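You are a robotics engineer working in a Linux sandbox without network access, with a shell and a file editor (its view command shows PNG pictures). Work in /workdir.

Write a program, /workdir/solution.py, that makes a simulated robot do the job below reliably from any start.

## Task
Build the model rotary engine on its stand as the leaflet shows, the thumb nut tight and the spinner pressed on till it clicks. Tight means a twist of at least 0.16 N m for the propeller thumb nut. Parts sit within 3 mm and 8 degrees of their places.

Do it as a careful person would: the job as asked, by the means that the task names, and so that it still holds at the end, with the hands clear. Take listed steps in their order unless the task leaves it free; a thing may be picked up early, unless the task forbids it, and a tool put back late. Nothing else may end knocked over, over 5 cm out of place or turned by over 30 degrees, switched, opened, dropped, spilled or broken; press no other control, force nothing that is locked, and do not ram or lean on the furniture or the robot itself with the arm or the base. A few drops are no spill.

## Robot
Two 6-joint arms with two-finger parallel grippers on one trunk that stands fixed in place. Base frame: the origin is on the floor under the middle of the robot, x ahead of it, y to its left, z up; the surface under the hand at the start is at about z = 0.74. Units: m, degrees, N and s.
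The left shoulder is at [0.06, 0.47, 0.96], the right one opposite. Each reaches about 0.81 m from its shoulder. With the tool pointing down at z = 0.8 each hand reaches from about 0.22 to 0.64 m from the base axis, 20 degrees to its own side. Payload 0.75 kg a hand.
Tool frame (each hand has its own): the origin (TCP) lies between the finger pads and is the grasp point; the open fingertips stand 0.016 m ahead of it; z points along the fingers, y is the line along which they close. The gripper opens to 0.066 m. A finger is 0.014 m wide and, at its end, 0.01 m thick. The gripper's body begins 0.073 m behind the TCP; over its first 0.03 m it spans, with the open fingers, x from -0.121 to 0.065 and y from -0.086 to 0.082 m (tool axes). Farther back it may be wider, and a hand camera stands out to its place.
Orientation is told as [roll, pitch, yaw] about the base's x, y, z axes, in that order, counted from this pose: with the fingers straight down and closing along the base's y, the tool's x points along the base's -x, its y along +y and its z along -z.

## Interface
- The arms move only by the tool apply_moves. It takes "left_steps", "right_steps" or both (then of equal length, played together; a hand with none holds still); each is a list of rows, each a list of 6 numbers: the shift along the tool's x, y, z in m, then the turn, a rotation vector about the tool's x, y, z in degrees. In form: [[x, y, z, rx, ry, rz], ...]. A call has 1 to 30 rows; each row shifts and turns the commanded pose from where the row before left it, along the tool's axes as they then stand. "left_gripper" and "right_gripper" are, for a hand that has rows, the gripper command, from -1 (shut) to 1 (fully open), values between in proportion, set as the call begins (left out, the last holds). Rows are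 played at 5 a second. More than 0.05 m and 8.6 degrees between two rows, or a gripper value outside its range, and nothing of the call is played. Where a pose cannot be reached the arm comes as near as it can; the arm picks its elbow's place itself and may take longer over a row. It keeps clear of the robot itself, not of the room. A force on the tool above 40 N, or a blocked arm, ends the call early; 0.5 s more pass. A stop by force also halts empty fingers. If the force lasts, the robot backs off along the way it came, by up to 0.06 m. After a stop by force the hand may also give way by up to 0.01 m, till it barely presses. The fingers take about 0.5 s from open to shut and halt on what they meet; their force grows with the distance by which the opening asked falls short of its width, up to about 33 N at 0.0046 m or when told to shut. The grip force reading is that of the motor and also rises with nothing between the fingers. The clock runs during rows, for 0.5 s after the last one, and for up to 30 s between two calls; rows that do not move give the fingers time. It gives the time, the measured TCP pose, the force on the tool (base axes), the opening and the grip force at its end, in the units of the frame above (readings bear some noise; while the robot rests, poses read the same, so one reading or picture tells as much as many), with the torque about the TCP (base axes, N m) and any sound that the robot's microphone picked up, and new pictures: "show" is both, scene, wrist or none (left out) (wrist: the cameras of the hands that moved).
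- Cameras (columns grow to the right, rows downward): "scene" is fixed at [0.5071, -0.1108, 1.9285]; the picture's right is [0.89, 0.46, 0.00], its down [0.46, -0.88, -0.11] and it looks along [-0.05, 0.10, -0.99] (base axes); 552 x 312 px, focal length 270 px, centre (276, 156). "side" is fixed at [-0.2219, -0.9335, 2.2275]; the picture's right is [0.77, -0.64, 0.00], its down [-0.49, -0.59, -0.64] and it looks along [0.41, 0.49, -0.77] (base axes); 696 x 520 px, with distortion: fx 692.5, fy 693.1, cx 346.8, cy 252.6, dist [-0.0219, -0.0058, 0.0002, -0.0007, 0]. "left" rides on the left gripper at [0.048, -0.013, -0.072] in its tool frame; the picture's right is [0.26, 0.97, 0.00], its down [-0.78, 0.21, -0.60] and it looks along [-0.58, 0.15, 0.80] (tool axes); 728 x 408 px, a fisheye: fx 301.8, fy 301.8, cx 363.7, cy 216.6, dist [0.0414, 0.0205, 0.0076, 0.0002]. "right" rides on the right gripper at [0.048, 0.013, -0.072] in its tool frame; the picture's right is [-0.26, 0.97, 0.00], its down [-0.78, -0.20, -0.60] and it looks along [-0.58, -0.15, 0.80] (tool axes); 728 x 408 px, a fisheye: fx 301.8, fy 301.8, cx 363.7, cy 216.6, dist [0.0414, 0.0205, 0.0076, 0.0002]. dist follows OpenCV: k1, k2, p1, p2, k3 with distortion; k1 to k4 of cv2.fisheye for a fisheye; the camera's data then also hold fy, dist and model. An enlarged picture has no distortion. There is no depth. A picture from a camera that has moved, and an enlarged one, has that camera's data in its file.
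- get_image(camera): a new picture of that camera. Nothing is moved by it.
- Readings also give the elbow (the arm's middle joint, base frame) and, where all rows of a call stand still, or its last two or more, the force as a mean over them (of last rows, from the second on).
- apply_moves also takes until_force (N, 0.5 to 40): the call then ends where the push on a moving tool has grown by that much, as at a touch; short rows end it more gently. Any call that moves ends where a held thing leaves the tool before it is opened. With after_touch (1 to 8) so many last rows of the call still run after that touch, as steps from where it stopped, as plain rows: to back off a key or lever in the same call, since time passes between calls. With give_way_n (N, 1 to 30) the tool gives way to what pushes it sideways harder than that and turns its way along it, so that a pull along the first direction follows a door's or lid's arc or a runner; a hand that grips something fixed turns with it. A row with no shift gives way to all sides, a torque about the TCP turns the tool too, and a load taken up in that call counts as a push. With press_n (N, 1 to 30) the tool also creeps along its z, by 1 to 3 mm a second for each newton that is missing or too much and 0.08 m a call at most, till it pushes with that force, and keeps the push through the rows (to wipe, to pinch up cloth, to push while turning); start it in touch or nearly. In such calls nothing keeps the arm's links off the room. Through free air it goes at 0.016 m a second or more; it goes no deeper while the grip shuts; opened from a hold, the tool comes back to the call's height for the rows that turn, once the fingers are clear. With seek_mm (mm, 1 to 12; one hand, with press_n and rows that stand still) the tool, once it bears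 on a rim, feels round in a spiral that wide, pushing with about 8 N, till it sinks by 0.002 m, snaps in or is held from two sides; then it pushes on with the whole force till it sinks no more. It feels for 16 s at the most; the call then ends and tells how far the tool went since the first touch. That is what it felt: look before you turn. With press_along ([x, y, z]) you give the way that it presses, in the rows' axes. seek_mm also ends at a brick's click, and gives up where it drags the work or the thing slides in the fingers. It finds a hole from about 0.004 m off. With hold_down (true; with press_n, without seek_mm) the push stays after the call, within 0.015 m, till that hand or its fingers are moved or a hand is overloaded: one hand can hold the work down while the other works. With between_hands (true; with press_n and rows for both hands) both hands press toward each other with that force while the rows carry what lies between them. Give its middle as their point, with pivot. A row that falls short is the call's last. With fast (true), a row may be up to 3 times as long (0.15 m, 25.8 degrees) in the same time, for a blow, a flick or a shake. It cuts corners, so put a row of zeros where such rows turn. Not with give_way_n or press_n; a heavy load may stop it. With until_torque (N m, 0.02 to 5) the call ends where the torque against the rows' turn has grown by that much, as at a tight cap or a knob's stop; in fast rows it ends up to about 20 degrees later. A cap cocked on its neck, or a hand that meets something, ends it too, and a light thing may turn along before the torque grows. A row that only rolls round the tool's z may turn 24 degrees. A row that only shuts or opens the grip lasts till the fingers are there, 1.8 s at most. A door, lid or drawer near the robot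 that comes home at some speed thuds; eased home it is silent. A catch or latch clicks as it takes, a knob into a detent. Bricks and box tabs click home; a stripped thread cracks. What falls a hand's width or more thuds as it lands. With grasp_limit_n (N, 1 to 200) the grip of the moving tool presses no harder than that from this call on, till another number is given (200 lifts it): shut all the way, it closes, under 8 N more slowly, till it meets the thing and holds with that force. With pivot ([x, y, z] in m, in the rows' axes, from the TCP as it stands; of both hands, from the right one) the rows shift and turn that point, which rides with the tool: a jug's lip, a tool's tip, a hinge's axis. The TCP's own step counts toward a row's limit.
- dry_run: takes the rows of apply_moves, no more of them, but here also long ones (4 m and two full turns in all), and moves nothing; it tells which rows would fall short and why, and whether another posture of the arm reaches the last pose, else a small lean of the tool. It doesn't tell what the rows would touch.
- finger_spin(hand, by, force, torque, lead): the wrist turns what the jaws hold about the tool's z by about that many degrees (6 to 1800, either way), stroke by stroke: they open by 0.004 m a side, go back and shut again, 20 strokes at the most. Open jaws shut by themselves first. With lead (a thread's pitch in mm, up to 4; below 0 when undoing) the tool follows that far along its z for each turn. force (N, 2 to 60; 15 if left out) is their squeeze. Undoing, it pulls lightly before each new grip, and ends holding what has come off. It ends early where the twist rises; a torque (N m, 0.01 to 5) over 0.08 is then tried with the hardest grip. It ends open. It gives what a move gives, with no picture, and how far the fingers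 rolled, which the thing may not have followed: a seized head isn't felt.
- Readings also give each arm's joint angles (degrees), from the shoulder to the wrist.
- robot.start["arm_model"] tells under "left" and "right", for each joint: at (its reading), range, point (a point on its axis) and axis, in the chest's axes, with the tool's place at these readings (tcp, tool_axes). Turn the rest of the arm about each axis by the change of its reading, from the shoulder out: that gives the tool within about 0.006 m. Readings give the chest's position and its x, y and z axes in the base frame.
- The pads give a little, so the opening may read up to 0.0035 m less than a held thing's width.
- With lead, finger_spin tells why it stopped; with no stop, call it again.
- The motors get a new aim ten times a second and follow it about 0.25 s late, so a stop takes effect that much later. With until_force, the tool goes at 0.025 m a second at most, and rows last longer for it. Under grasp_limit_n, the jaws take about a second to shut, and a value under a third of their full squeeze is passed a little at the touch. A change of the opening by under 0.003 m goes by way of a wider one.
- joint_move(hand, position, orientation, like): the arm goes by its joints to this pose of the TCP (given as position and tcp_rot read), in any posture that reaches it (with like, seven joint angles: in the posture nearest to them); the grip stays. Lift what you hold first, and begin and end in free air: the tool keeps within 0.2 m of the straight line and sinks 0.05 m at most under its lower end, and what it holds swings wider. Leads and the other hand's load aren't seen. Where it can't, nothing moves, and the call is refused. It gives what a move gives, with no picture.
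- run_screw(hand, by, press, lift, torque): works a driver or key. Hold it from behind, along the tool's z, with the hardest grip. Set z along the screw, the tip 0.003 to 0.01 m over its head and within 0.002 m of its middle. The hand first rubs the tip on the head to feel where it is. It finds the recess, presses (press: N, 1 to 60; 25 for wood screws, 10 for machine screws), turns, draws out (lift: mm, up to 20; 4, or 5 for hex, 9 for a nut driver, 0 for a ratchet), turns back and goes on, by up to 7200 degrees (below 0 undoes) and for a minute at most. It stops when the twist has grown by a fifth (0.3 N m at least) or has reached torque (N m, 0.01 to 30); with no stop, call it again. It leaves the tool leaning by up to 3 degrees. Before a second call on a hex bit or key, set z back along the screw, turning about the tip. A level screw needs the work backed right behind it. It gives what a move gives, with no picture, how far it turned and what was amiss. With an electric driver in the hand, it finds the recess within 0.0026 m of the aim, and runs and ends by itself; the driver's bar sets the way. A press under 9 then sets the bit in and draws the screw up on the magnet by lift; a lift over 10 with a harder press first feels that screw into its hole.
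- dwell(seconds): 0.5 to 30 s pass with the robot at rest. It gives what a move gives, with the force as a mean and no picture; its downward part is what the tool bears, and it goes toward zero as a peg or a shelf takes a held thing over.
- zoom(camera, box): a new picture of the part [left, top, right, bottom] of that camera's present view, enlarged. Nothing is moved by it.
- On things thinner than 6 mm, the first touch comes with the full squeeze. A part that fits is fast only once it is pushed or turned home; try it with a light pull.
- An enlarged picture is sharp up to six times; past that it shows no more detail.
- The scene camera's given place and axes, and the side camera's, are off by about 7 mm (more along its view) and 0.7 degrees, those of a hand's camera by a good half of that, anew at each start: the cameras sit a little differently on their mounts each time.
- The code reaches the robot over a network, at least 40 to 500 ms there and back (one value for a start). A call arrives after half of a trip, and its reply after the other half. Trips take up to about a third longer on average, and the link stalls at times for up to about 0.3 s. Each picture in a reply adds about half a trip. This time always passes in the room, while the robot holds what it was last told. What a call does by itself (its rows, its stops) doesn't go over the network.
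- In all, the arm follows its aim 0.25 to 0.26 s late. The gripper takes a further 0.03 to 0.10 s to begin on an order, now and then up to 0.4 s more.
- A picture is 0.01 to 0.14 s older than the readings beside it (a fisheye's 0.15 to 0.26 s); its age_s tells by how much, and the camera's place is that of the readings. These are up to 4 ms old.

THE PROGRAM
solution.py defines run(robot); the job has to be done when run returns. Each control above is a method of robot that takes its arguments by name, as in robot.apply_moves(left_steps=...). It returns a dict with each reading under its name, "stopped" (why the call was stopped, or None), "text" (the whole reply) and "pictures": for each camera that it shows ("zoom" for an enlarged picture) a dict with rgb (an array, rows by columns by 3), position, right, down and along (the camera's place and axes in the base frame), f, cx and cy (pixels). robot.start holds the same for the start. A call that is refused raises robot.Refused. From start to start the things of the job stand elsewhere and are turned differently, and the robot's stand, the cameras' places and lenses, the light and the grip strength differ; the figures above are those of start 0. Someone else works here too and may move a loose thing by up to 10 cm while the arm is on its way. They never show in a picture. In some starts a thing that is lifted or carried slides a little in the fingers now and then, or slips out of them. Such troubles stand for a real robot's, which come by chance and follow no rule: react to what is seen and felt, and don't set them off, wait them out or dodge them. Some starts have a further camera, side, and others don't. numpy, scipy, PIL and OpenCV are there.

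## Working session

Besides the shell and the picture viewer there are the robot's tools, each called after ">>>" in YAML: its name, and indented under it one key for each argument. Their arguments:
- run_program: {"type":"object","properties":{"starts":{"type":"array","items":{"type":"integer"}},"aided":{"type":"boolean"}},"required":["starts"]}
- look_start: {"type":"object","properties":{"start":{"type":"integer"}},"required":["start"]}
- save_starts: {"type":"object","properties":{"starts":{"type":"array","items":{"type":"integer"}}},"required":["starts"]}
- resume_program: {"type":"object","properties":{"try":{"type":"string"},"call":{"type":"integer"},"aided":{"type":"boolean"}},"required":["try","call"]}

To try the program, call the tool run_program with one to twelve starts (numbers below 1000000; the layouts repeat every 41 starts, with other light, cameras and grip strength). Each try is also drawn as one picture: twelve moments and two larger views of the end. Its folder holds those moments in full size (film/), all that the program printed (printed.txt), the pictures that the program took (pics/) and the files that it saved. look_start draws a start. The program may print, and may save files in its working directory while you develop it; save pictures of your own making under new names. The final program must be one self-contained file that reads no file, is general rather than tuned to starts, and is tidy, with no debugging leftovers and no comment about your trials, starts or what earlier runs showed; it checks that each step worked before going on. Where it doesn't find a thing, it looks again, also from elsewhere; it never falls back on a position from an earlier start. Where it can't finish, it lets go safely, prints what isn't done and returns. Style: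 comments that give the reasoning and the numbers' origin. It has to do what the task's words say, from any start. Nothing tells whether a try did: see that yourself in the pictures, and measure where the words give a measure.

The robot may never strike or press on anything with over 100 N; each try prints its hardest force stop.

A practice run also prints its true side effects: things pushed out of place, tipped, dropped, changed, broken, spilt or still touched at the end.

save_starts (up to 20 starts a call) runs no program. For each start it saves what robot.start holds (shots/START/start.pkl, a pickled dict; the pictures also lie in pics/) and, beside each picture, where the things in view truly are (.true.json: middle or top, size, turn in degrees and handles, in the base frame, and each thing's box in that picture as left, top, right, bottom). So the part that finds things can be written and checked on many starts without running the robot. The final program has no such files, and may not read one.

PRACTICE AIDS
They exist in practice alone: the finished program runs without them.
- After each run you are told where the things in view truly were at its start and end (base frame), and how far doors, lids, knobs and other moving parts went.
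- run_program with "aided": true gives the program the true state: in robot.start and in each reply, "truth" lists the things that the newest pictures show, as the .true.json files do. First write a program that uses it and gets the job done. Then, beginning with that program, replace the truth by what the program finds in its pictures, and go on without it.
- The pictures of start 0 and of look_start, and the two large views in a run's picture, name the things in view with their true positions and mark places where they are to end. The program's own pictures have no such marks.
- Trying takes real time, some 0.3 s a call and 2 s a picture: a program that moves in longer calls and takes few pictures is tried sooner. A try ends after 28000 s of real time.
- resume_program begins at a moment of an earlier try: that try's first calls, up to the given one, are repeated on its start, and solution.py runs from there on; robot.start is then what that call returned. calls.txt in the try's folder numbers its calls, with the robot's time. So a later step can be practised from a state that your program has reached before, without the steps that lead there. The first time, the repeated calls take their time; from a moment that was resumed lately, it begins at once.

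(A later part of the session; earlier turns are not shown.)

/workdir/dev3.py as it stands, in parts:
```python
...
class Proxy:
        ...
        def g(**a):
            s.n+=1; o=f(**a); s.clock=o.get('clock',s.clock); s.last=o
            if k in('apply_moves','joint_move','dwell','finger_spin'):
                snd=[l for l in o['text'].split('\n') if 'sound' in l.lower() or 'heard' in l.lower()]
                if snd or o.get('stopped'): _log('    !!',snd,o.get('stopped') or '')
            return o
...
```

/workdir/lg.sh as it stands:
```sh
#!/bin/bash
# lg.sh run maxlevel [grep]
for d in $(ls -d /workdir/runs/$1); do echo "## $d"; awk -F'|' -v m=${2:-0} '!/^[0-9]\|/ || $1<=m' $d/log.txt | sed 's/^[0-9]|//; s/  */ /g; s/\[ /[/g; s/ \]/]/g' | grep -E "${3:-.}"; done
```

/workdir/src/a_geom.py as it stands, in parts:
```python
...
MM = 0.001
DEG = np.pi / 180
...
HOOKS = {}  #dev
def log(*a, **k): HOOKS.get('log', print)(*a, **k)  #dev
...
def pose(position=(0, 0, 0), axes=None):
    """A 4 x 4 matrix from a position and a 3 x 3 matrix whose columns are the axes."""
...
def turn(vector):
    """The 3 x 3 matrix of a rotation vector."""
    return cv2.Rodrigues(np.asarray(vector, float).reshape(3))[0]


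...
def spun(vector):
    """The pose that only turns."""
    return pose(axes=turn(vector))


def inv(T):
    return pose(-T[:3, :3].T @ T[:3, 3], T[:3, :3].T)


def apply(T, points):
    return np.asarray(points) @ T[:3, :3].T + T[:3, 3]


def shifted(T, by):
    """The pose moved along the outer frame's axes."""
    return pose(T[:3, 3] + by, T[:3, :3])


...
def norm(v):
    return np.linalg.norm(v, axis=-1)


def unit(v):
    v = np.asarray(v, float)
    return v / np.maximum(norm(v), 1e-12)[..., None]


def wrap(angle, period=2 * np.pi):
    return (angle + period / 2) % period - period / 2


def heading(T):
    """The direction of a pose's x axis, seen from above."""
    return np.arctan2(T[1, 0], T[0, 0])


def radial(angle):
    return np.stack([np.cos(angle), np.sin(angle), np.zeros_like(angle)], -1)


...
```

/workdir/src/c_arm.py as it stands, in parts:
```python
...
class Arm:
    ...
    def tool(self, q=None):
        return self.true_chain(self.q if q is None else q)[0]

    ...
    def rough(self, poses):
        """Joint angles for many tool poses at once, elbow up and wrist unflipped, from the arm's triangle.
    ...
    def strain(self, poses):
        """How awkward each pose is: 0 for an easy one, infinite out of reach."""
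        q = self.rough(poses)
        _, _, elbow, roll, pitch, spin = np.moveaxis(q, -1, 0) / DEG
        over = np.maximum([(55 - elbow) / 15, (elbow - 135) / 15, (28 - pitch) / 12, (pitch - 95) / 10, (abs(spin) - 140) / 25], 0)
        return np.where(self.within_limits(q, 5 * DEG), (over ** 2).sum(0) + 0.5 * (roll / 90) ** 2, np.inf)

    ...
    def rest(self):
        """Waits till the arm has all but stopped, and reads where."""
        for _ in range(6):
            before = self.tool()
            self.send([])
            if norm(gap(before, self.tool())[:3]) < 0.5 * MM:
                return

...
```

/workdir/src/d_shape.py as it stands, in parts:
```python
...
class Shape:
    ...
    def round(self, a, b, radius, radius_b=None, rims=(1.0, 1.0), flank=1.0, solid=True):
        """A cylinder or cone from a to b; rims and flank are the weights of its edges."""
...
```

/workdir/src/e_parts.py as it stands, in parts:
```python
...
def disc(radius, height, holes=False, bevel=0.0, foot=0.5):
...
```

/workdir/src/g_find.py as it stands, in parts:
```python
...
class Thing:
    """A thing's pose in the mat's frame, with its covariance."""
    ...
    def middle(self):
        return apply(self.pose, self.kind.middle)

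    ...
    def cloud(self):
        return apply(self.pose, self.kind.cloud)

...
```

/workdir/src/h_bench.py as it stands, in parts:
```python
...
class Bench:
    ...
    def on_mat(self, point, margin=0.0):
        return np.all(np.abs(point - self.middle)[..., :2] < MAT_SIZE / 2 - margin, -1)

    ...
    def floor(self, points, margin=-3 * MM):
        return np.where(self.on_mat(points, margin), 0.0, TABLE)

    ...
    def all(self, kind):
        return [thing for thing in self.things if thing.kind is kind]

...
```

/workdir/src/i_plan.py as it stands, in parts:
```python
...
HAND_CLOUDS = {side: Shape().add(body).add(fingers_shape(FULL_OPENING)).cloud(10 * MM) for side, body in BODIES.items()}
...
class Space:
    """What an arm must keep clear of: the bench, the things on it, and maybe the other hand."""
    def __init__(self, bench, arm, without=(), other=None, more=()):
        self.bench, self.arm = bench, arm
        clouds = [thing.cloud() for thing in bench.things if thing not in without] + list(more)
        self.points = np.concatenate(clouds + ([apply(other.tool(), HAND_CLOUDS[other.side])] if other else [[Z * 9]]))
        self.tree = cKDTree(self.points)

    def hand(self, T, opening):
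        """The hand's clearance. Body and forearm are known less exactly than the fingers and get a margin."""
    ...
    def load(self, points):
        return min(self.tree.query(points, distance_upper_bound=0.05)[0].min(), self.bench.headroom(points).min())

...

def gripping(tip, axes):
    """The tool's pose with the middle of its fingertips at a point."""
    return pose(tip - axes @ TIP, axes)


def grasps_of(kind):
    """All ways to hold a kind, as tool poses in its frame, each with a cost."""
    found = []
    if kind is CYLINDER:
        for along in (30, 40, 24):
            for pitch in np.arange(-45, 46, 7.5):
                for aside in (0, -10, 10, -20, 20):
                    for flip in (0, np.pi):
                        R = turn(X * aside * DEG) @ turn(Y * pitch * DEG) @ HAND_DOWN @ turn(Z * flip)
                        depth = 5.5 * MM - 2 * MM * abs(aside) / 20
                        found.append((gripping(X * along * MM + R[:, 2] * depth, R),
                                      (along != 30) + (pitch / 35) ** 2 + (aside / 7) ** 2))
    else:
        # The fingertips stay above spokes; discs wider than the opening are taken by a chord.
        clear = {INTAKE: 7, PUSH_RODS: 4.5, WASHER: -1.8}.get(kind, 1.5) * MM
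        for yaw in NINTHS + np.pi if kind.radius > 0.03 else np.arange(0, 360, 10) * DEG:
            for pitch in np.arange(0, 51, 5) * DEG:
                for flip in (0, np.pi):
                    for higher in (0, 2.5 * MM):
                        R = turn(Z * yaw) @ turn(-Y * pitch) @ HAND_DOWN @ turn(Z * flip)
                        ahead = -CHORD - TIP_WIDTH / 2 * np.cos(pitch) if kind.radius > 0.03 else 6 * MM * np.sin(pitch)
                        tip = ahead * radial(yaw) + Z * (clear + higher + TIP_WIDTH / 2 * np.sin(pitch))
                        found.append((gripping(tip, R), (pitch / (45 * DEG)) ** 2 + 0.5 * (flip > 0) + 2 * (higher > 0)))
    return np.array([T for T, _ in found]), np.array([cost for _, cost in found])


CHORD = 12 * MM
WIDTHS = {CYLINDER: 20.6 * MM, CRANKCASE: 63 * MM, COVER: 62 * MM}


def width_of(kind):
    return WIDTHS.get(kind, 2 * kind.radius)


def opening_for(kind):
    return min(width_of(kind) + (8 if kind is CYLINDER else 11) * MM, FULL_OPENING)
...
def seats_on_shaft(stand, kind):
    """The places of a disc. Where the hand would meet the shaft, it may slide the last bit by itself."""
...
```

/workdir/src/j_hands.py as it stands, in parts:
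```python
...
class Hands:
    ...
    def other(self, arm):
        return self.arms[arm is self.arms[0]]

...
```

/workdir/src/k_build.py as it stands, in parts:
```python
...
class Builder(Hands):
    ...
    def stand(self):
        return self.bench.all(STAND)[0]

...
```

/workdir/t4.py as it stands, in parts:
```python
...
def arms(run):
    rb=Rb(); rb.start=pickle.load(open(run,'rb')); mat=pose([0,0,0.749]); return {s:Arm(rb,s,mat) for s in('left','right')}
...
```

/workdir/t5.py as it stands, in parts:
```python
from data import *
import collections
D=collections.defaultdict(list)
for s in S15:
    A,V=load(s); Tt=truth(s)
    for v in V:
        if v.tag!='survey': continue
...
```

>>> run_program:
  starts: [4,45]
  aided: true

```text
start 4: the program ran to its end; ended at 251 s after 141 calls; force stops 0; side effects: none; picture: runs/024_start4/film.png
truly, at the start (base frame, m): mounting ring middle [0.439, 0.454, 0.755], turned 132.0 degrees; intake pipe ring middle [0.653, 0.446, 0.757], turned 103.0 degrees; crankcase middle [0.585, -0.049, 0.759], turned -90.0 degrees; finned cylinder middle [0.382, 0.383, 0.763], turned -175.0 degrees; finned cylinder middle [0.326, 0.264, 0.763], turned -177.0 degrees; finned cylinder middle [0.373, 0.11, 0.763], turned 93.0 degrees; finned cylinder middle [0.44, 0.582, 0.754], turned 1.0 degrees; finned cylinder middle [0.46, 0.242, 0.763], turned -69.0 degrees; finned cylinder middle [0.308, 0.376, 0.763], turned -144.0 degrees; finned cylinder middle [0.333, 0.527, 0.763], turned -99.0 degrees; finned cylinder middle [0.454, 0.341, 0.763], turned 18.0 degrees; finned cylinder middle [0.511, 0.572, 0.76], turned 95.0 degrees; crankcase cover middle [0.485, -0.054, 0.754], turned -90.0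 degrees; push rod ring middle [0.582, -0.292, 0.756], turned -122.0 degrees; propeller boss middle [0.333, -0.171, 0.754], turned 87.0 degrees; wooden propeller middle [0.394, -0.091, 0.756], turned -89.0 degrees
truly, at the end (base frame, m): mounting ring middle [0.505, 0.123, 0.781], turned -87.0 degrees; intake pipe ring middle [0.666, 0.428, 0.755], turned 98.0 degrees; crankcase middle [0.585, -0.049, 0.759], turned -90.0 degrees; finned cylinder middle [0.382, 0.383, 0.763], turned -175.0 degrees; finned cylinder middle [0.326, 0.264, 0.763], turned -177.0 degrees; finned cylinder middle [0.373, 0.11, 0.763], turned 93.0 degrees; finned cylinder middle [0.44, 0.582, 0.754], turned 1.0 degrees; finned cylinder middle [0.46, 0.242, 0.763], turned -69.0 degrees; finned cylinder middle [0.308, 0.376, 0.763], turned -144.0 degrees; finned cylinder middle [0.333, 0.527, 0.763], turned -99.0 degrees; finned cylinder middle [0.454, 0.341, 0.763], turned 18.0 degrees; finned cylinder middle [0.511, 0.572, 0.76], turned 95.0 degrees; crankcase cover middle [0.485, -0.054, 0.754], turned -90.0 degrees; push rod ring middle [0.582, -0.292, 0.756], turned -122.0 degrees; propeller boss middle [0.333, -0.171, 0.754], turned 87.0 degrees; wooden propeller middle [0.394, -0.091, 0.756], turned -89.0 degrees
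^^^^^^^^^^^^^^
  File "/workdir/src/j_hands.py", line 95, in travel
    self.check(arm)
    ~~~~~~~~~~^^^^^
  File "/workdir/src/j_hands.py", line 99, in check
    raise Trouble('the %s slipped out of the fingers' % self.held.kind.name)
c_arm.Trouble: the intake pipe ring slipped out of the fingers

start 45: the program ran to its end; ended at 522 s after 350 calls; force stops 0; side effects: none; picture: runs/024_start45/film.png
truly, at the start (base frame, m): mounting ring middle [0.439, 0.454, 0.755], turned 132.0 degrees; intake pipe ring middle [0.653, 0.446, 0.757], turned 103.0 degrees; crankcase middle [0.585, -0.049, 0.759], turned -90.0 degrees; finned cylinder middle [0.382, 0.383, 0.763], turned -175.0 degrees; finned cylinder middle [0.326, 0.264, 0.763], turned -177.0 degrees; finned cylinder middle [0.373, 0.11, 0.763], turned 93.0 degrees; finned cylinder middle [0.44, 0.582, 0.754], turned 1.0 degrees; finned cylinder middle [0.46, 0.242, 0.763], turned -69.0 degrees; finned cylinder middle [0.308, 0.376, 0.763], turned -144.0 degrees; finned cylinder middle [0.333, 0.527, 0.763], turned -99.0 degrees; finned cylinder middle [0.454, 0.341, 0.763], turned 18.0 degrees; finned cylinder middle [0.511, 0.572, 0.76], turned 95.0 degrees; crankcase cover middle [0.485, -0.054, 0.754], turned -90.0 degrees; push rod ring middle [0.582, -0.292, 0.756], turned -122.0 degrees; propeller boss middle [0.333, -0.171, 0.754], turned 87.0 degrees; wooden propeller middle [0.394, -0.091, 0.756], turned -89.0 degrees
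truly, at the end (base frame, m): mounting ring middle [0.505, 0.125, 0.781], turned -87.0 degrees; intake pipe ring middle [0.506, 0.126, 0.795], turned 29.0 degrees; crankcase middle [0.505, 0.126, 0.813], turned -90.0 degrees; finned cylinder middle [0.382, 0.383, 0.763], turned -175.0 degrees; finned cylinder middle [0.326, 0.264, 0.763], turned -177.0 degrees; finned cylinder middle [0.373, 0.11, 0.763], turned 93.0 degrees; finned cylinder middle [0.44, 0.582, 0.754], turned 1.0 degrees; finned cylinder middle [0.46, 0.242, 0.763], turned -69.0 degrees; finned cylinder middle [0.308, 0.376, 0.763], turned -144.0 degrees; finned cylinder middle [0.333, 0.527, 0.763], turned -99.0 degrees; finned cylinder middle [0.454, 0.341, 0.763], turned 18.0 degrees; finned cylinder middle [0.511, 0.572, 0.76], turned 95.0 degrees; crankcase cover middle [0.505, 0.126, 0.828], turned -90.0 degrees; push rod ring middle [0.582, -0.292, 0.756], turned -122.0 degrees; propeller boss middle [0.333, -0.171, 0.754], turned 87.0 degrees; wooden propeller middle [0.394, -0.091, 0.756], turned -89.0 degrees
e "solution.py", line 27, in top
    job.fit_disc(k); save(job,k.name.split()[-1])
    ~~~~~~~~~~~~^^^
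  File "/workdir/src/k_build.py", line 50, in fit_disc
    arm, grasp, goal = choose(self.bench, self.arms, thing, goals)
    ^^^^^^^^^^^^^^^^
TypeError: cannot unpack non-iterable NoneType object
```

```bash
cd /workdir && ./lg.sh '024*start4' 0 'left|placed|seen' | grep -v -E 'choose|view' | head -12 | cut -c1-120; ./lg.sh '024*start4' 1 | sed -n '/checkpoint crankcase/,$p' | grep -v -E 'bearings|view' | cut -c1-130
```

```text
## /workdir/runs/024_start4
96|189 entry left -2.9 [-0.51 1.2 -2.9 -0.59 -0.31 -0.11]
101|194 left -0.0
106|197 seen [0.44 -0.82 -0.15 0.4 -0.74 0.29]
111|204 placed [0.81 -0.95 -0.63 0.34 -0.41 -2.14] 0.7165209182847239
141|251 !! [] stopped in row 8 (left hand): the held thing left the tool; the commanded pose is now the measured one
```

```bash
cd /workdir && ./lg.sh '024*start4' 2 | tail -32 | grep -v -E 'pic|File|\^|view' | cut -c1-190 | head -18; ./lg.sh '024*start45' 1 | sed -n '/checkpoint intake/,$p' | grep -v -E 'bearings|view|File|\^' | cut -c1-150
```

```text
125|232 before [-1.32 0.05 -0.1 0.05 -0. 0.07] share 0.81
129|237 sink [-0.38 -0.48 17.27 0.19 0.99 0.39] 
130|238 sink [0.51 0.22 8.69 0.14 0.95 0.33] 
131|238 sink [1.17 0.42 4.36 0.13 0.08 0.28] 
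132|239 sink [0.41 0.4 1.14 0.12 0.02 0.25] 
133|240 sink [0.01 0.21 -0.04 0.12 0.13 0.24] 
133|240 at grasp [0.01 0.21 -0.04 0.12 0.13 0.24]
134|242 shut 46.3 30.4 [0.2 0.06 -0.48 0.05 0.02 0.24]
140|247 grip [0.22 -0.1 -0.52 0.04 -0.25 -0.04] [0.79 0.79] opening 46.3
140|247 choose intake pipe ring left cost 0.2 checks 1 tool z [-0.1 -0.56 -0.82] x [0.14 0.81 -0.57] q [29.96 36.75 92.27 46.12 28.23 -73.58] drop 0
141|251 !! [] stopped in row 8 (left hand): the held thing left the tool; the commanded pose is now the measured one
141|251 Traceback (most recent call last):
 try: f(robot)
 job.fit_disc(k); save(job,k.name.split()[0])
 self.go(arm, self.tool_for(at(SHAFT_TOP + 14)))
 self.travel(arm, goal, opening)
 self.check(arm)
 raise Trouble('the %s slipped out of the fingers' % self.held.kind.name)
195|318 == checkpoint intake 195 cpu 90
206|336 inspect crankcase [585.37 -54.82 0.32] z [0. 0. 1.] merit 0.71
206|336 choose crankcase right cost 3.5 checks 2 tool z [0.72 0.26 -0.64] x [-0.6 -0.22 -0.77] q [52.11 59.62 51.4 -3.57 21.91 13.23] drop 0
211|344 before [-0.09 0.41 -0.04 0.07 -0.07 0.08] share 0.91
220|354 at grasp [-0.43 0.35 -0.32 -0.52 0.42 0.12]
221|355 shut 62.3 33.0 [0.4 0.02 -0.35 -0.68 0.31 0.4]
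224|358 grip [0.41 0.25 -0.2 0.15 -0.3 0.02] [0.75 0.75] opening 62.3
224|358 choose crankcase right cost 0.7 checks 1 tool z [0.71 0.26 -0.66] x [-0.62 -0.23 -0.75] q [52.01 59.94 50.14 -1.93 23.76 11.3] drop 0
234|374 model [0.45 0.37 -0.01 -0. -0. -0.24] [0. 0.58]
234|374 model [0.45 0.37 -0.01 -0. -0. -0.24] [0.58]
234|374 grip [0.44 -0.08 0.42 -0.39 0.46 -0.03] [0.7 0.7] opening 62.3
235|376 over [-0.04 0.21 4. -0.35 0.23 -0.04]
241|380 model [-0.54 -0.59 -0. -0. 0. 0.4] [0.58 0.69]
241|380 grip [-0.3 0.37 -0.82 -0.11 0.04 0.33] [0.79 0.79] opening 62.3
241|380 over [-0.3 0.1 4. -0.45 0.26 0.26]
244|383 entry left 1.5 [-0.41 0.71 1.87 0.72 -0.28 0.42]
245|385 slide [-0.61 -0.91 79.53 -0.29 0.17 0.07] 0
246|386 slide [-0.57 -0.84 67.15 -0.29 0.27 0.16] 0
247|387 slide [-0.73 -0.62 55.87 -0.16 0.25 0.25] 0
248|388 slide [-0.37 -0.49 47.2 0.22 0.05 0.34] 0
249|389 slide [-0.38 -0.69 37.61 -0.16 -0.07 0.3] 0
250|390 slide [-0.52 -0.44 26.8 -0.21 0.02 0.34] 0
251|391 slide [-0.4 -0.69 14.81 -0.28 0.1 -0.08] 0
252|393 slide [-0.39 -0.48 3.89 -0.06 -0.02 0.05] 0
253|394 slide [-0.44 -0.14 -0.46 0.06 -0.02 0.1] 0
253|394 left -0.5
258|397 model [0.06 0.25 -0.06 -0. -0.01 -0.05] [0.65 0.75]
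258|397 grip [0.15 0.01 0.13 0.18 -0.19 -0.14] [0.84 0.84] opening 62.3
258|397 seen [-0.08 0.01 -0.52 0.28 -0.24 -0.04]
262|402 placed [-0.48 0.39 -0.1 0.03 -0.1 0.19] 0.907788793023481
262|402 == checkpoint crankcase 262 cpu 99
272|414 inspect crankcase cover [485.32 -59.49 -0.58] z [0. -0. 1.] merit 0.73
272|414 choose crankcase cover left cost 0.4 checks 2 tool z [0.21 -0.37 -0.91] x [-0.45 0.78 -0.42] q [39.56 29.96 93.74 -6.85 29.41 16.86] drop 0
278|428 before [-0.04 -0.67 0.11 -0.02 -0.01 0.05] share 0.87
284|434 at grasp [-0.45 0.75 -2.11 -0.1 0.21 -0.04]
285|436 shut 60.8 33.5 [-0.1 0.92 -2.1 -0.11 0.04 0.]
293|443 grip [0.27 -0.15 0.19 -0. -0.02 -0.3] [0.88 0.87] opening 60.5
293|443 choose crankcase cover left cost 0.0 checks 1 tool z [0.21 -0.37 -0.91] x [-0.46 0.78 -0.42] q [39.61 30.08 94.08 -7.02 28.96 17.41] drop 0
304|465 model [-0.53 -0.01 -0.02 0. -0.01 -0.32] [0.93 0.75]
304|465 grip [0.36 -0.08 -0.11 0.16 0.29 -0.02] [0.42 0.42 0.42 0.42 0.42 0.42] opening 60.5
311|476 over [0.28 -0.34 6. -0.38 -0.71 -0.02]
316|479 model [-1.35 0.07 -0.03 0.01 0.01 0.05] [0.93 0.83]
316|479 grip [-0.49 0.09 0.12 0.09 0.16 -0.01] [0.42 0.42 0.42 0.42 0.42 0.2] opening 60.5
321|487 over [0.42 0.22 4.15 0.12 0.03 -0.02]
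324|490 entry left 1.4 [0.11 -0.37 2.01 -1.05 -1.16 -0.1]
325|491 slide [-1.37 0.57 59.2 0.17 0.23 -0.06] 0
326|492 slide [-0.57 0.42 46.22 0.25 0.21 0.15] 0
327|493 slide [0.21 -0.08 43.98 -0.2 -0.33 0.22] 1
328|496 slide [-1.64 0.45 31.78 0.48 0.36 -0.03] 0
329|497 slide [-1.61 0.59 17.84 0.33 0.47 0.06] 0
330|498 slide [-1.48 0.41 4.21 0.19 0.51 0.08] 0
331|500 slide [-0.74 0.17 -1.37 0.27 0.09 -0.21] 0
331|500 left -1.4
336|503 model [1.04 -0.18 0.02 0. -0.01 0.16] [0.83 0.56]
336|503 grip [0.71 -0.48 1.37 -0.71 -0.08 -0.27] [0.19 0.4 0.4 0.4 0.22 0.4] opening 60.5
336|503 seen [0.07 -0.42 -0.19 -0.47 -0.02 -0.5]
340|508 placed [0. 0. 0. -0. -0. 0.] 0.0
340|508 == checkpoint cover 340 cpu 113
350|521 inspect push rod ring [583.53 -294.92 -0.14] z [-0. -0. 1.] merit 0.86
350|521 Traceback (most recent call last):
 try: f(robot)
 (cylinders if os.getcwd().endswith('start4') else top)(job)
 job.fit_disc(k); save(job,k.name.split()[-1])
 arm, grasp, goal = choose(self.bench, self.arms, thing, goals)
TypeError: cannot unpack non-iterable NoneType object
```

```bash
cd /workdir && cat > t15.py <<'E'
from dev3 import *
job,n=pickle.load(open('runs/024_start45/ck_cover.pkl','rb'))
th=job.bench.all(PUSH_RODS)[0]; kind=th.kind; goals=seats_on_shaft(job.stand,kind); G,c=grasps_of(kind)
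print(th.pose[:3,3],[ (a.side,a.tool()[:3,3]) for a in job.arms])
outer = th.cloud()[norm(kind.cloud[:, :2]) > kind.radius + 5 * MM]
for arm in job.arms:
    s=arm.strain(th.pose@G); pl=np.array([g.pose for g in goals])[:,None]@G; tp=pl.copy(); tp[...,2,3]+=np.array([g.rise for g in goals])[:,None]
    tot=s+arm.strain(pl)+arm.strain(tp); print(arm.side,np.isfinite(s).sum(),np.isfinite(arm.strain(pl)).sum(),np.isfinite(arm.strain(tp)).sum(),np.isfinite(tot).sum())
    for i in np.argsort(tot,None)[:4]:
        m,k=np.unravel_index(i,tot.shape)
        print('  ',tot[m,k],G[k][:3,2],Space(job.bench,arm,[th],more=[outer]).hand(th.pose@G[k],0.053)/MM,Space(job.bench,arm,[th]).hand(th.pose@G[k],0.053)/MM,Space(job.bench,arm,[th]).hand(pl[m,k],0.053)/MM)
E
python3 t15.py
```

```text
[ 0.58 -0.29 -0.  ] [('right', array([ 0.3 , -0.47,  0.25])), ('left', array([0.49, 0.13, 0.12]))]
right 943 75 12 0
   inf [ 0.  0. -1.] 1.9814550271298712 4.207948943038189 4.4990911693049656
   inf [ 0.  0. -1.] 4.481455027129867 6.707912755523331 6.99908700098292
   inf [ 0.  0. -1.] 1.9814550271298679 4.207948943038185 4.499091169856331
   inf [ 0.  0. -1.] 4.48145502712987 6.707912755523335 6.999087001534298
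left 0 6213 5586 0
   inf [ 0.  0. -1.] 1.9814550271298712 4.207948943038189 4.4990911693049656
   inf [ 0.  0. -1.] 4.481455027129867 6.707912755523331 6.99908700098292
   inf [ 0.  0. -1.] 1.9814550271298679 4.207948943038185 4.499091169856331
   inf [ 0.  0. -1.] 4.48145502712987 6.707912755523335 6.999087001534298
```

```bash
cd /workdir && python3 - <<'E'
p='src/i_plan.py'; s=open(p).read()
a=s.index("def gripping(")
s=s[:a]+'''def gripping(tip, axes):
    """The tool's pose with the middle of its fingertips at a point."""
    return pose(tip - axes @ TIP, axes)


def way_out(T):
    """The direction in which open fingers leave a thing: as near to straight up as their plane allows."""
    return unit(Z - T[:3, 1] * T[2, 1])


CHORD = 12 * MM         # crankcase and cover are wider than the opening, so they are taken this far off their middle
WIDTHS = {CYLINDER: 20.6 * MM, CRANKCASE: 63 * MM, COVER: 62 * MM}


def width_of(kind):
    return WIDTHS.get(kind, 2 * kind.radius)


def opening_for(kind):
    return min(width_of(kind) + (8 if kind is CYLINDER else 11) * MM, FULL_OPENING)


@functools.cache
def grasps_of(kind):
    """All ways to hold a kind, as tool poses in its frame, and their costs."""
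    found = []
    if kind is CYLINDER:
        for along, depth, pitch, aside, flip in itertools.product((30, 40, 24), (7, 4), np.arange(-45, 46, 7.5),
                                                                  np.arange(-135, 136, 7.5), (0, np.pi)):
            R = turn(X * aside * DEG) @ turn(Y * pitch * DEG) @ HAND_DOWN @ turn(Z * flip)
            found.append((gripping((X * along + R[:, 2] * depth) * MM, R),
                          (along != 30) + 0.7 * (depth < 7) + (pitch / 35) ** 2 + (wrap(aside, 45) / 12) ** 2))
    else:
        # The fingertips stay above spokes; beside the thin washer they go as low as its pedestal lets them.
        clear = {INTAKE: 7, PUSH_RODS: 4.5, WASHER: -1.8}.get(kind, 1.5) * MM
        # Seen from a flat of the nine-sided parts, the flanks at the chord are within 10 degrees of parallel.
        yaws = NINTHS + np.pi if kind in WIDTHS else np.arange(0, 360, 10) * DEG
        for yaw, pitch, flip, higher in itertools.product(yaws, np.arange(0, 51, 5) * DEG, (0, np.pi), (0, 2.7 * MM)):
            R = turn(Z * yaw) @ turn(-Y * pitch) @ HAND_DOWN @ turn(Z * flip)
            ahead = -CHORD - TIP_WIDTH / 2 * np.cos(pitch) if kind in WIDTHS else 6 * MM * np.sin(pitch)
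            tip = ahead * radial(yaw) + Z * (clear + higher + TIP_WIDTH / 2 * np.sin(pitch))
            found.append((gripping(tip, R), (pitch / (45 * DEG)) ** 2 + 0.5 * (flip > 0) + 2 * (higher > 0)))
    return np.array([T for T, _ in found]), np.array([cost for _, cost in found])


class Goal:
    """Where a thing may be let go, what that choice costs, and from how high it comes down to there.

    seat is where it then comes to rest. A goal on the bench has the arm and grasp that are to take it on, if any.
    """

    def __init__(self, T, cost=0.0, rise=30 * MM, seat=None, on_bench=False, then=None):
        self.pose, self.cost, self.rise, self.seat = T, cost, rise, T if seat is None else seat
        self.on_bench, self.then = on_bench, then


Move = collections.namedtuple('Move', 'cost arm grasp goal')


def crossing(arm, poses):
    """A cost for a hand that leans toward the other arm, whose camera is to watch from there."""
    toward_other = unit((arm.shoulder * [1, -1, 1] - poses[..., :3, 3])[..., :2])
    return (np.maximum(-np.sum(poses[..., :2, 2] * toward_other, -1) - 0.1, 0) / 0.2) ** 2


def slant(poses):
    """A cost for fingers that close on a slant above the bench, where the lower one has no room."""
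    sine = np.abs(poses[..., 2, 1])
    return np.where((sine < 0.55) & (poses[..., 2, 2] < -0.4), (sine / 0.3) ** 2, np.inf)


def choose(bench, arms, thing, goals, held=None, picking=True, limit=30.0):
    """The cheapest move of a thing to a goal with both ends in reach and clear; None if there is none.

    held is the grasp already made, if any; picking False leaves aside how the thing lies now.
    """
    kind, opening = thing.kind, opening_for(thing.kind)
    grasps, costs = grasps_of(kind) if held is None else (held[None], np.zeros(1))
    picking, options = picking and held is None, []
    for a, arm in enumerate(arms):
        first = costs + (arm.strain(thing.pose @ grasps) + slant(thing.pose @ grasps) if picking else 0)
        usable = np.nonzero(first < limit)[0]
        for m, goal in enumerate(goals):
            places = goal.pose @ grasps[usable]
            total = first[usable] + goal.cost + (slant(places) if goal.on_bench else crossing(arm, places))
            keep = total < limit
            places, total = places[keep], total[keep] + arm.strain(places[keep])
            places[:, 2, 3] += goal.rise
            total += arm.strain(places)
            options.append(np.c_[total, np.tile([a, m], (len(total), 1)), usable[keep]][total < limit])
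    options = np.concatenate(options + [np.zeros((0, 4))])
    # Of the thing itself, only spokes and blades are in the hand's way.
    outer = thing.cloud()[(norm(kind.cloud[:, :2]) > kind.radius + 5 * MM) & (kind is not CYLINDER)]
    spaces, known = {arm: Space(bench, arm, [thing], more=[outer] * picking) for arm in arms}, {}

    def free(arm, T, rise, least):
        key = arm, rise, tuple(np.round(T[:3].ravel(), 3))
        if key not in known:
            space = spaces.setdefault(arm, None) or Space(bench, arm, [thing])
            shifts = [0 * Z, 12 * MM * way_out(T), 30 * MM * way_out(T), *np.outer(np.arange(1, 4) / 3, rise * Z)[:3 * bool(rise)]]
            known[key], spaces[arm] = all(space.hand(shifted(T, by), opening) > least for by in shifts), space
        return known[key]

    for cost, *index in options[np.argsort(options[:, 0])]:
        arm, goal, grasp = arms[int(index[0])], goals[int(index[1])], grasps[int(index[2])]
        if ((not picking or free(arm, thing.pose @ grasp, 0, 0.5 * MM))
                and (goal.then is None or free(goal.then.arm, goal.seat @ goal.then.grasp, 0, 0.5 * MM))
                and free(arm, goal.pose @ grasp, goal.rise, 0.3 * MM if held is None else -1 * MM)):
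            log('  choose', kind.name, arm.side, 'cost %.1f' % cost, 'checks', len(known), 'z', grasp[:3, 2], 'tip', apply(grasp, TIP) / MM, 'q', np.round(arm.rough(goal.pose @ grasp) / DEG), 'at', np.round(goal.pose[:3, 3] / MM), level=1 + (not picking and held is None))  #dev
            return Move(cost, arm, grasp, goal)
        if len(known) > 3000:
            break
    return None


def roll_of(T):
    """How far a lying cylinder is rolled from having its post up."""
    return np.arctan2(T[2, 1], T[2, 2])


def spots(bench, thing, wanted=(), count=160):
    """Goals on free parts of the mat, the cheaper the nearer they bring a thing to one of the moves wanted."""
    kind = thing.kind
    others = cKDTree(np.concatenate([other.cloud()[:, :2] for other in bench.things if other is not thing]))
    places = bench.middle + np.stack(np.meshgrid(*[np.arange(0.03 - size, size - 0.02, 0.025) for size in MAT_SIZE / 2], 0), -1).reshape(-1, 3)
    places = places[others.query(places[:, :2])[0] > min(kind.radius, 20 * MM) + 15 * MM]
    outline = kind.cloud[ConvexHull(kind.cloud).vertices]
    outline = np.r_[outline, kind.cloud[::len(kind.cloud) // 60]] - kind.middle
    poses, costs = [], []
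    # A cylinder rests on any flat of its eight-sided barrel.
    for roll in np.arange(-90, 91, 45) * DEG if kind is CYLINDER else [0]:
        for yaw in np.arange(0, 360, 30 if kind.fold < 2 else 15) * DEG:
            R = turn(Z * yaw) @ turn(X * roll)
            points = places[:, None] + outline @ R.T
            room = others.query(points[..., :2], distance_upper_bound=0.04)[0].min(1).clip(0, 0.04)
            for place, gap_left in zip(*(values[(room > 8 * MM) & bench.on_mat(points, 5 * MM).all(1)] for values in (places, room))):
                poses.append(pose(place - R @ kind.middle + Z * (kind.height if kind is CYLINDER else kind.height / 2), R))
                costs.append(2 * (1 - gap_left / 0.04) ** 2 + 2 * norm(place - thing.middle))
    if not poses:
        return []
    poses, costs = np.array(poses), np.array(costs)
    onward = np.zeros((1, len(poses)))
    if wanted:
        onward = np.array([move.cost + np.minimum(move.arm.strain(poses @ move.grasp) + slant(poses @ move.grasp),
                                                  # Where one step is not enough, each 45 degrees of roll needs another.
                                                  8 + 6 * np.abs(roll_of(poses.T.swapaxes(0, 1)) + lean_of(move.grasp)) / (45 * DEG)
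                                                  if kind is CYLINDER else np.inf) for move in wanted])
    costs = costs + onward.min(0)
    # Each roll and each half of the mat keeps its share, since the cheapest may be out of the first arm's reach.
    groups = np.round(poses[:, 2, 1] * 3) * 100 + np.floor((poses[:, 1, 3] - bench.middle[1]) / 0.11)
    rank = np.zeros(len(poses))
    for group in np.unique(groups):
        members = np.nonzero(groups == group)[0]
        rank[members[np.argsort(costs[members])]] = np.arange(len(members))
    goals = []
    for i in np.argsort(costs + 1.5 * rank)[:count]:
        then = wanted[np.argmin(onward[:, i])] if wanted and np.isfinite(costs[i]) else None
        then = then if then and np.isfinite(then.arm.strain(poses[i] @ then.grasp) + slant(poses[i] @ then.grasp)) else None
        goals.append(Goal(shifted(poses[i], 0.5 * MM * Z), costs[i], 25 * MM, poses[i], True, then))
    return goals


def lean_of(grasp):
    """How far a grasp is rolled about a cylinder's axis."""
    return np.arctan2(grasp[1, 2], -grasp[2, 2])


def seats_on_shaft(stand, kind):
    """The places of a disc. Where the hand would meet the shaft, it may slide the last bit by itself."""
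    goals = []
    for yaw in NINTHS[::3] if kind.fold == 3 else np.arange(0, 360, 10) * DEG:
        seat = stand.pose @ pose(Z * kind.seat, turn(Z * yaw))
        for slide in np.array([0, 4, 8, 16, 28]) * MM:
            if slide < 5 * MM or kind.seat + slide < (ROD_TOP - 15) * MM:
                goals.append(Goal(shifted(seat, Z * slide), slide / (5 * MM), (SHAFT_TOP + 12) * MM - kind.seat - slide, seat))
    return goals


def slot_pose(crankcase, slot):
    """A cylinder's place: its flange in the middle of the slot's play, and on the slot's floor."""
    return crankcase @ spun(Z * NINTHS[slot]) @ pose(np.array([25.05, 0, 12]) * MM)
'''
s=s.replace("""        self.points = np.concatenate(clouds + ([apply(other.tool(), HAND_CLOUDS[other.side])] if other else [[Z * 9]]))""",
"""        self.points = np.concatenate(clouds + ([apply(other.tool(), HAND_CLOUDS[other.side])] if other else [[Z * 9]]))""")
open(p,'w').write(s)
p='src/a_geom.py'; s=open(p).read()
s="import collections\nimport functools\nimport itertools\n\n"+s
open(p,'w').write(s)
E
cat > t12.py <<'E'
"""slot feasibility for stand positions"""
from dev3 import *
job,n=pickle.load(open('runs/024_start45/ck_crankcase.pkl','rb'))
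a_geom.HOOKS['log']=lambda *a,**k:0
b=job.bench; model=[t for t in b.things if t.placed]; P0=[t.pose.copy() for t in model]; S0=job.stand.pose.copy(); m0=b.middle.copy(); b.leaflet=(-1,1)
for x,y,yaw in eval(sys.argv[1]):
    M=pose([x,y,0],turn(Z*yaw*DEG))@inv(S0); b.things=list(model); b.middle=np.array([x-0.04,y,0])
    for t,p in zip(model,P0): t.pose=M@p
    case=b.all(CRANKCASE)[0]; free=list(range(9)); out=[]; t0=time.time(); c=Thing(CYLINDER,pose([0,0,1]),None)
    while free:
        near=[s for s in free if len(free)==9 or (s+1)%9 not in free or (s-1)%9 not in free]
        mv={s:choose(b,job.arms,c,[Goal(slot_pose(case.pose,s),0,24*MM)],picking=False) for s in near}
        s=max(near,key=lambda s:mv[s].cost if mv[s] else 99); m=mv[s]; free.remove(s); b.things.append(Thing(CYLINDER,slot_pose(case.pose,s),None))
        h=heading(slot_pose(case.pose,s))/DEG
        out.append('%4.0f:'%h+('%s%4.1f a%3.0f p%3.0f'%(m.arm.side[0],m.cost,lean_of(m.grasp)/DEG,np.arcsin(-m.grasp[0,2])/DEG) if m else ' NONE'))
    print(x,y,'|'.join(out),'%.0fs'%(time.time()-t0))
E
python3 t12.py "[(0.505,0.125,30),(0.505,0.025,0),(0.555,0.025,0),(0.555,0.025,20),(0.57,0.01,10),(0.555,0.125,0),(0.455,0.025,0)]"
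```

```text
0.505 0.125  -50:r 1.3 a 52 p -0| -90:l 0.4 a  7 p -7| -10:l 0.3 a-45 p -0|  30:l 0.4 a -7 p -0|  70:l 0.0 a  0 p -0| 110:l 0.0 a  0 p -0| 150:l 0.0 a  0 p -0|-130:l 0.0 a  0 p -0|-170:l 0.0 a  0 p -0 2s
0.505 0.025  -80:r 0.7 a 38 p 15| -40:l 2.9 a-52 p-30|-120:r 0.4 a  0 p 22|-160:r 0.5 a  0 p 22|  -0:l 0.4 a-45 p -7|  40:l 0.6 a-38 p  7|  80:l 0.2 a  0 p 15| 120:l 0.0 a  0 p  7| 160:l 0.0 a  0 p  7 2s
0.555 0.025   80:l 1.1 a-38 p  7|  40:l 2.9 a-38 p 22|  -0:r 3.2 a 52 p-30| 120:l 0.2 a  0 p 15| 160:l 0.2 a  0 p 15|-160:r 0.6 a-45 p 15|-120:r 0.8 a  0 p 30| -80:r 2.1 a 38 p 22| -40: NONE 9s
0.555 0.025  -20:r 1.4 a 52 p-15| -60:r 0.3 a 45 p -0|-100:l 0.7 a 38 p-15|-140:l 0.6 a 38 p -7| 180:l 0.4 a 45 p -0|  20:l 0.3 a-45 p -0|  60:l 0.8 a-38 p -0| 100:l 0.5 a  0 p 22| 140:l 0.2 a  0 p 15 3s
0.57 0.01   90:l 1.2 a -7 p 22|  50:l 2.2 a-38 p 22|  10: NONE| -30:r 0.7 a 45 p-15| -70:r 0.5 a 45 p  7|-110:l 0.6 a 45 p -7|-150:l 0.4 a 45 p -7| 170:l 0.3 a 45 p -0| 130:l 0.4 a  0 p 22 7s
0.555 0.125  -40:l 2.8 a-52 p-30| -80:l 1.9 a 38 p-15|-120:l 0.8 a  7 p -7|  -0:l 0.4 a-45 p -7|  40:l 0.5 a-45 p  7|  80:l 0.1 a  0 p  7|-160:l 0.1 a  0 p  7| 120:l 0.0 a  0 p -0| 160:l 0.0 a  0 p -0 4s
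0.455 0.025  -80:r 0.5 a  0 p 22| -40:l 1.3 a-52 p-22|  -0:l 0.4 a-45 p -0|  40:l 0.4 a -7 p -0|-120:r 0.1 a  0 p  7|-160:l 0.1 a  0 p  7|  80:l 0.0 a  0 p -0| 120:l 0.0 a  0 p -0| 160:l 0.0 a  0 p -0 3s
```

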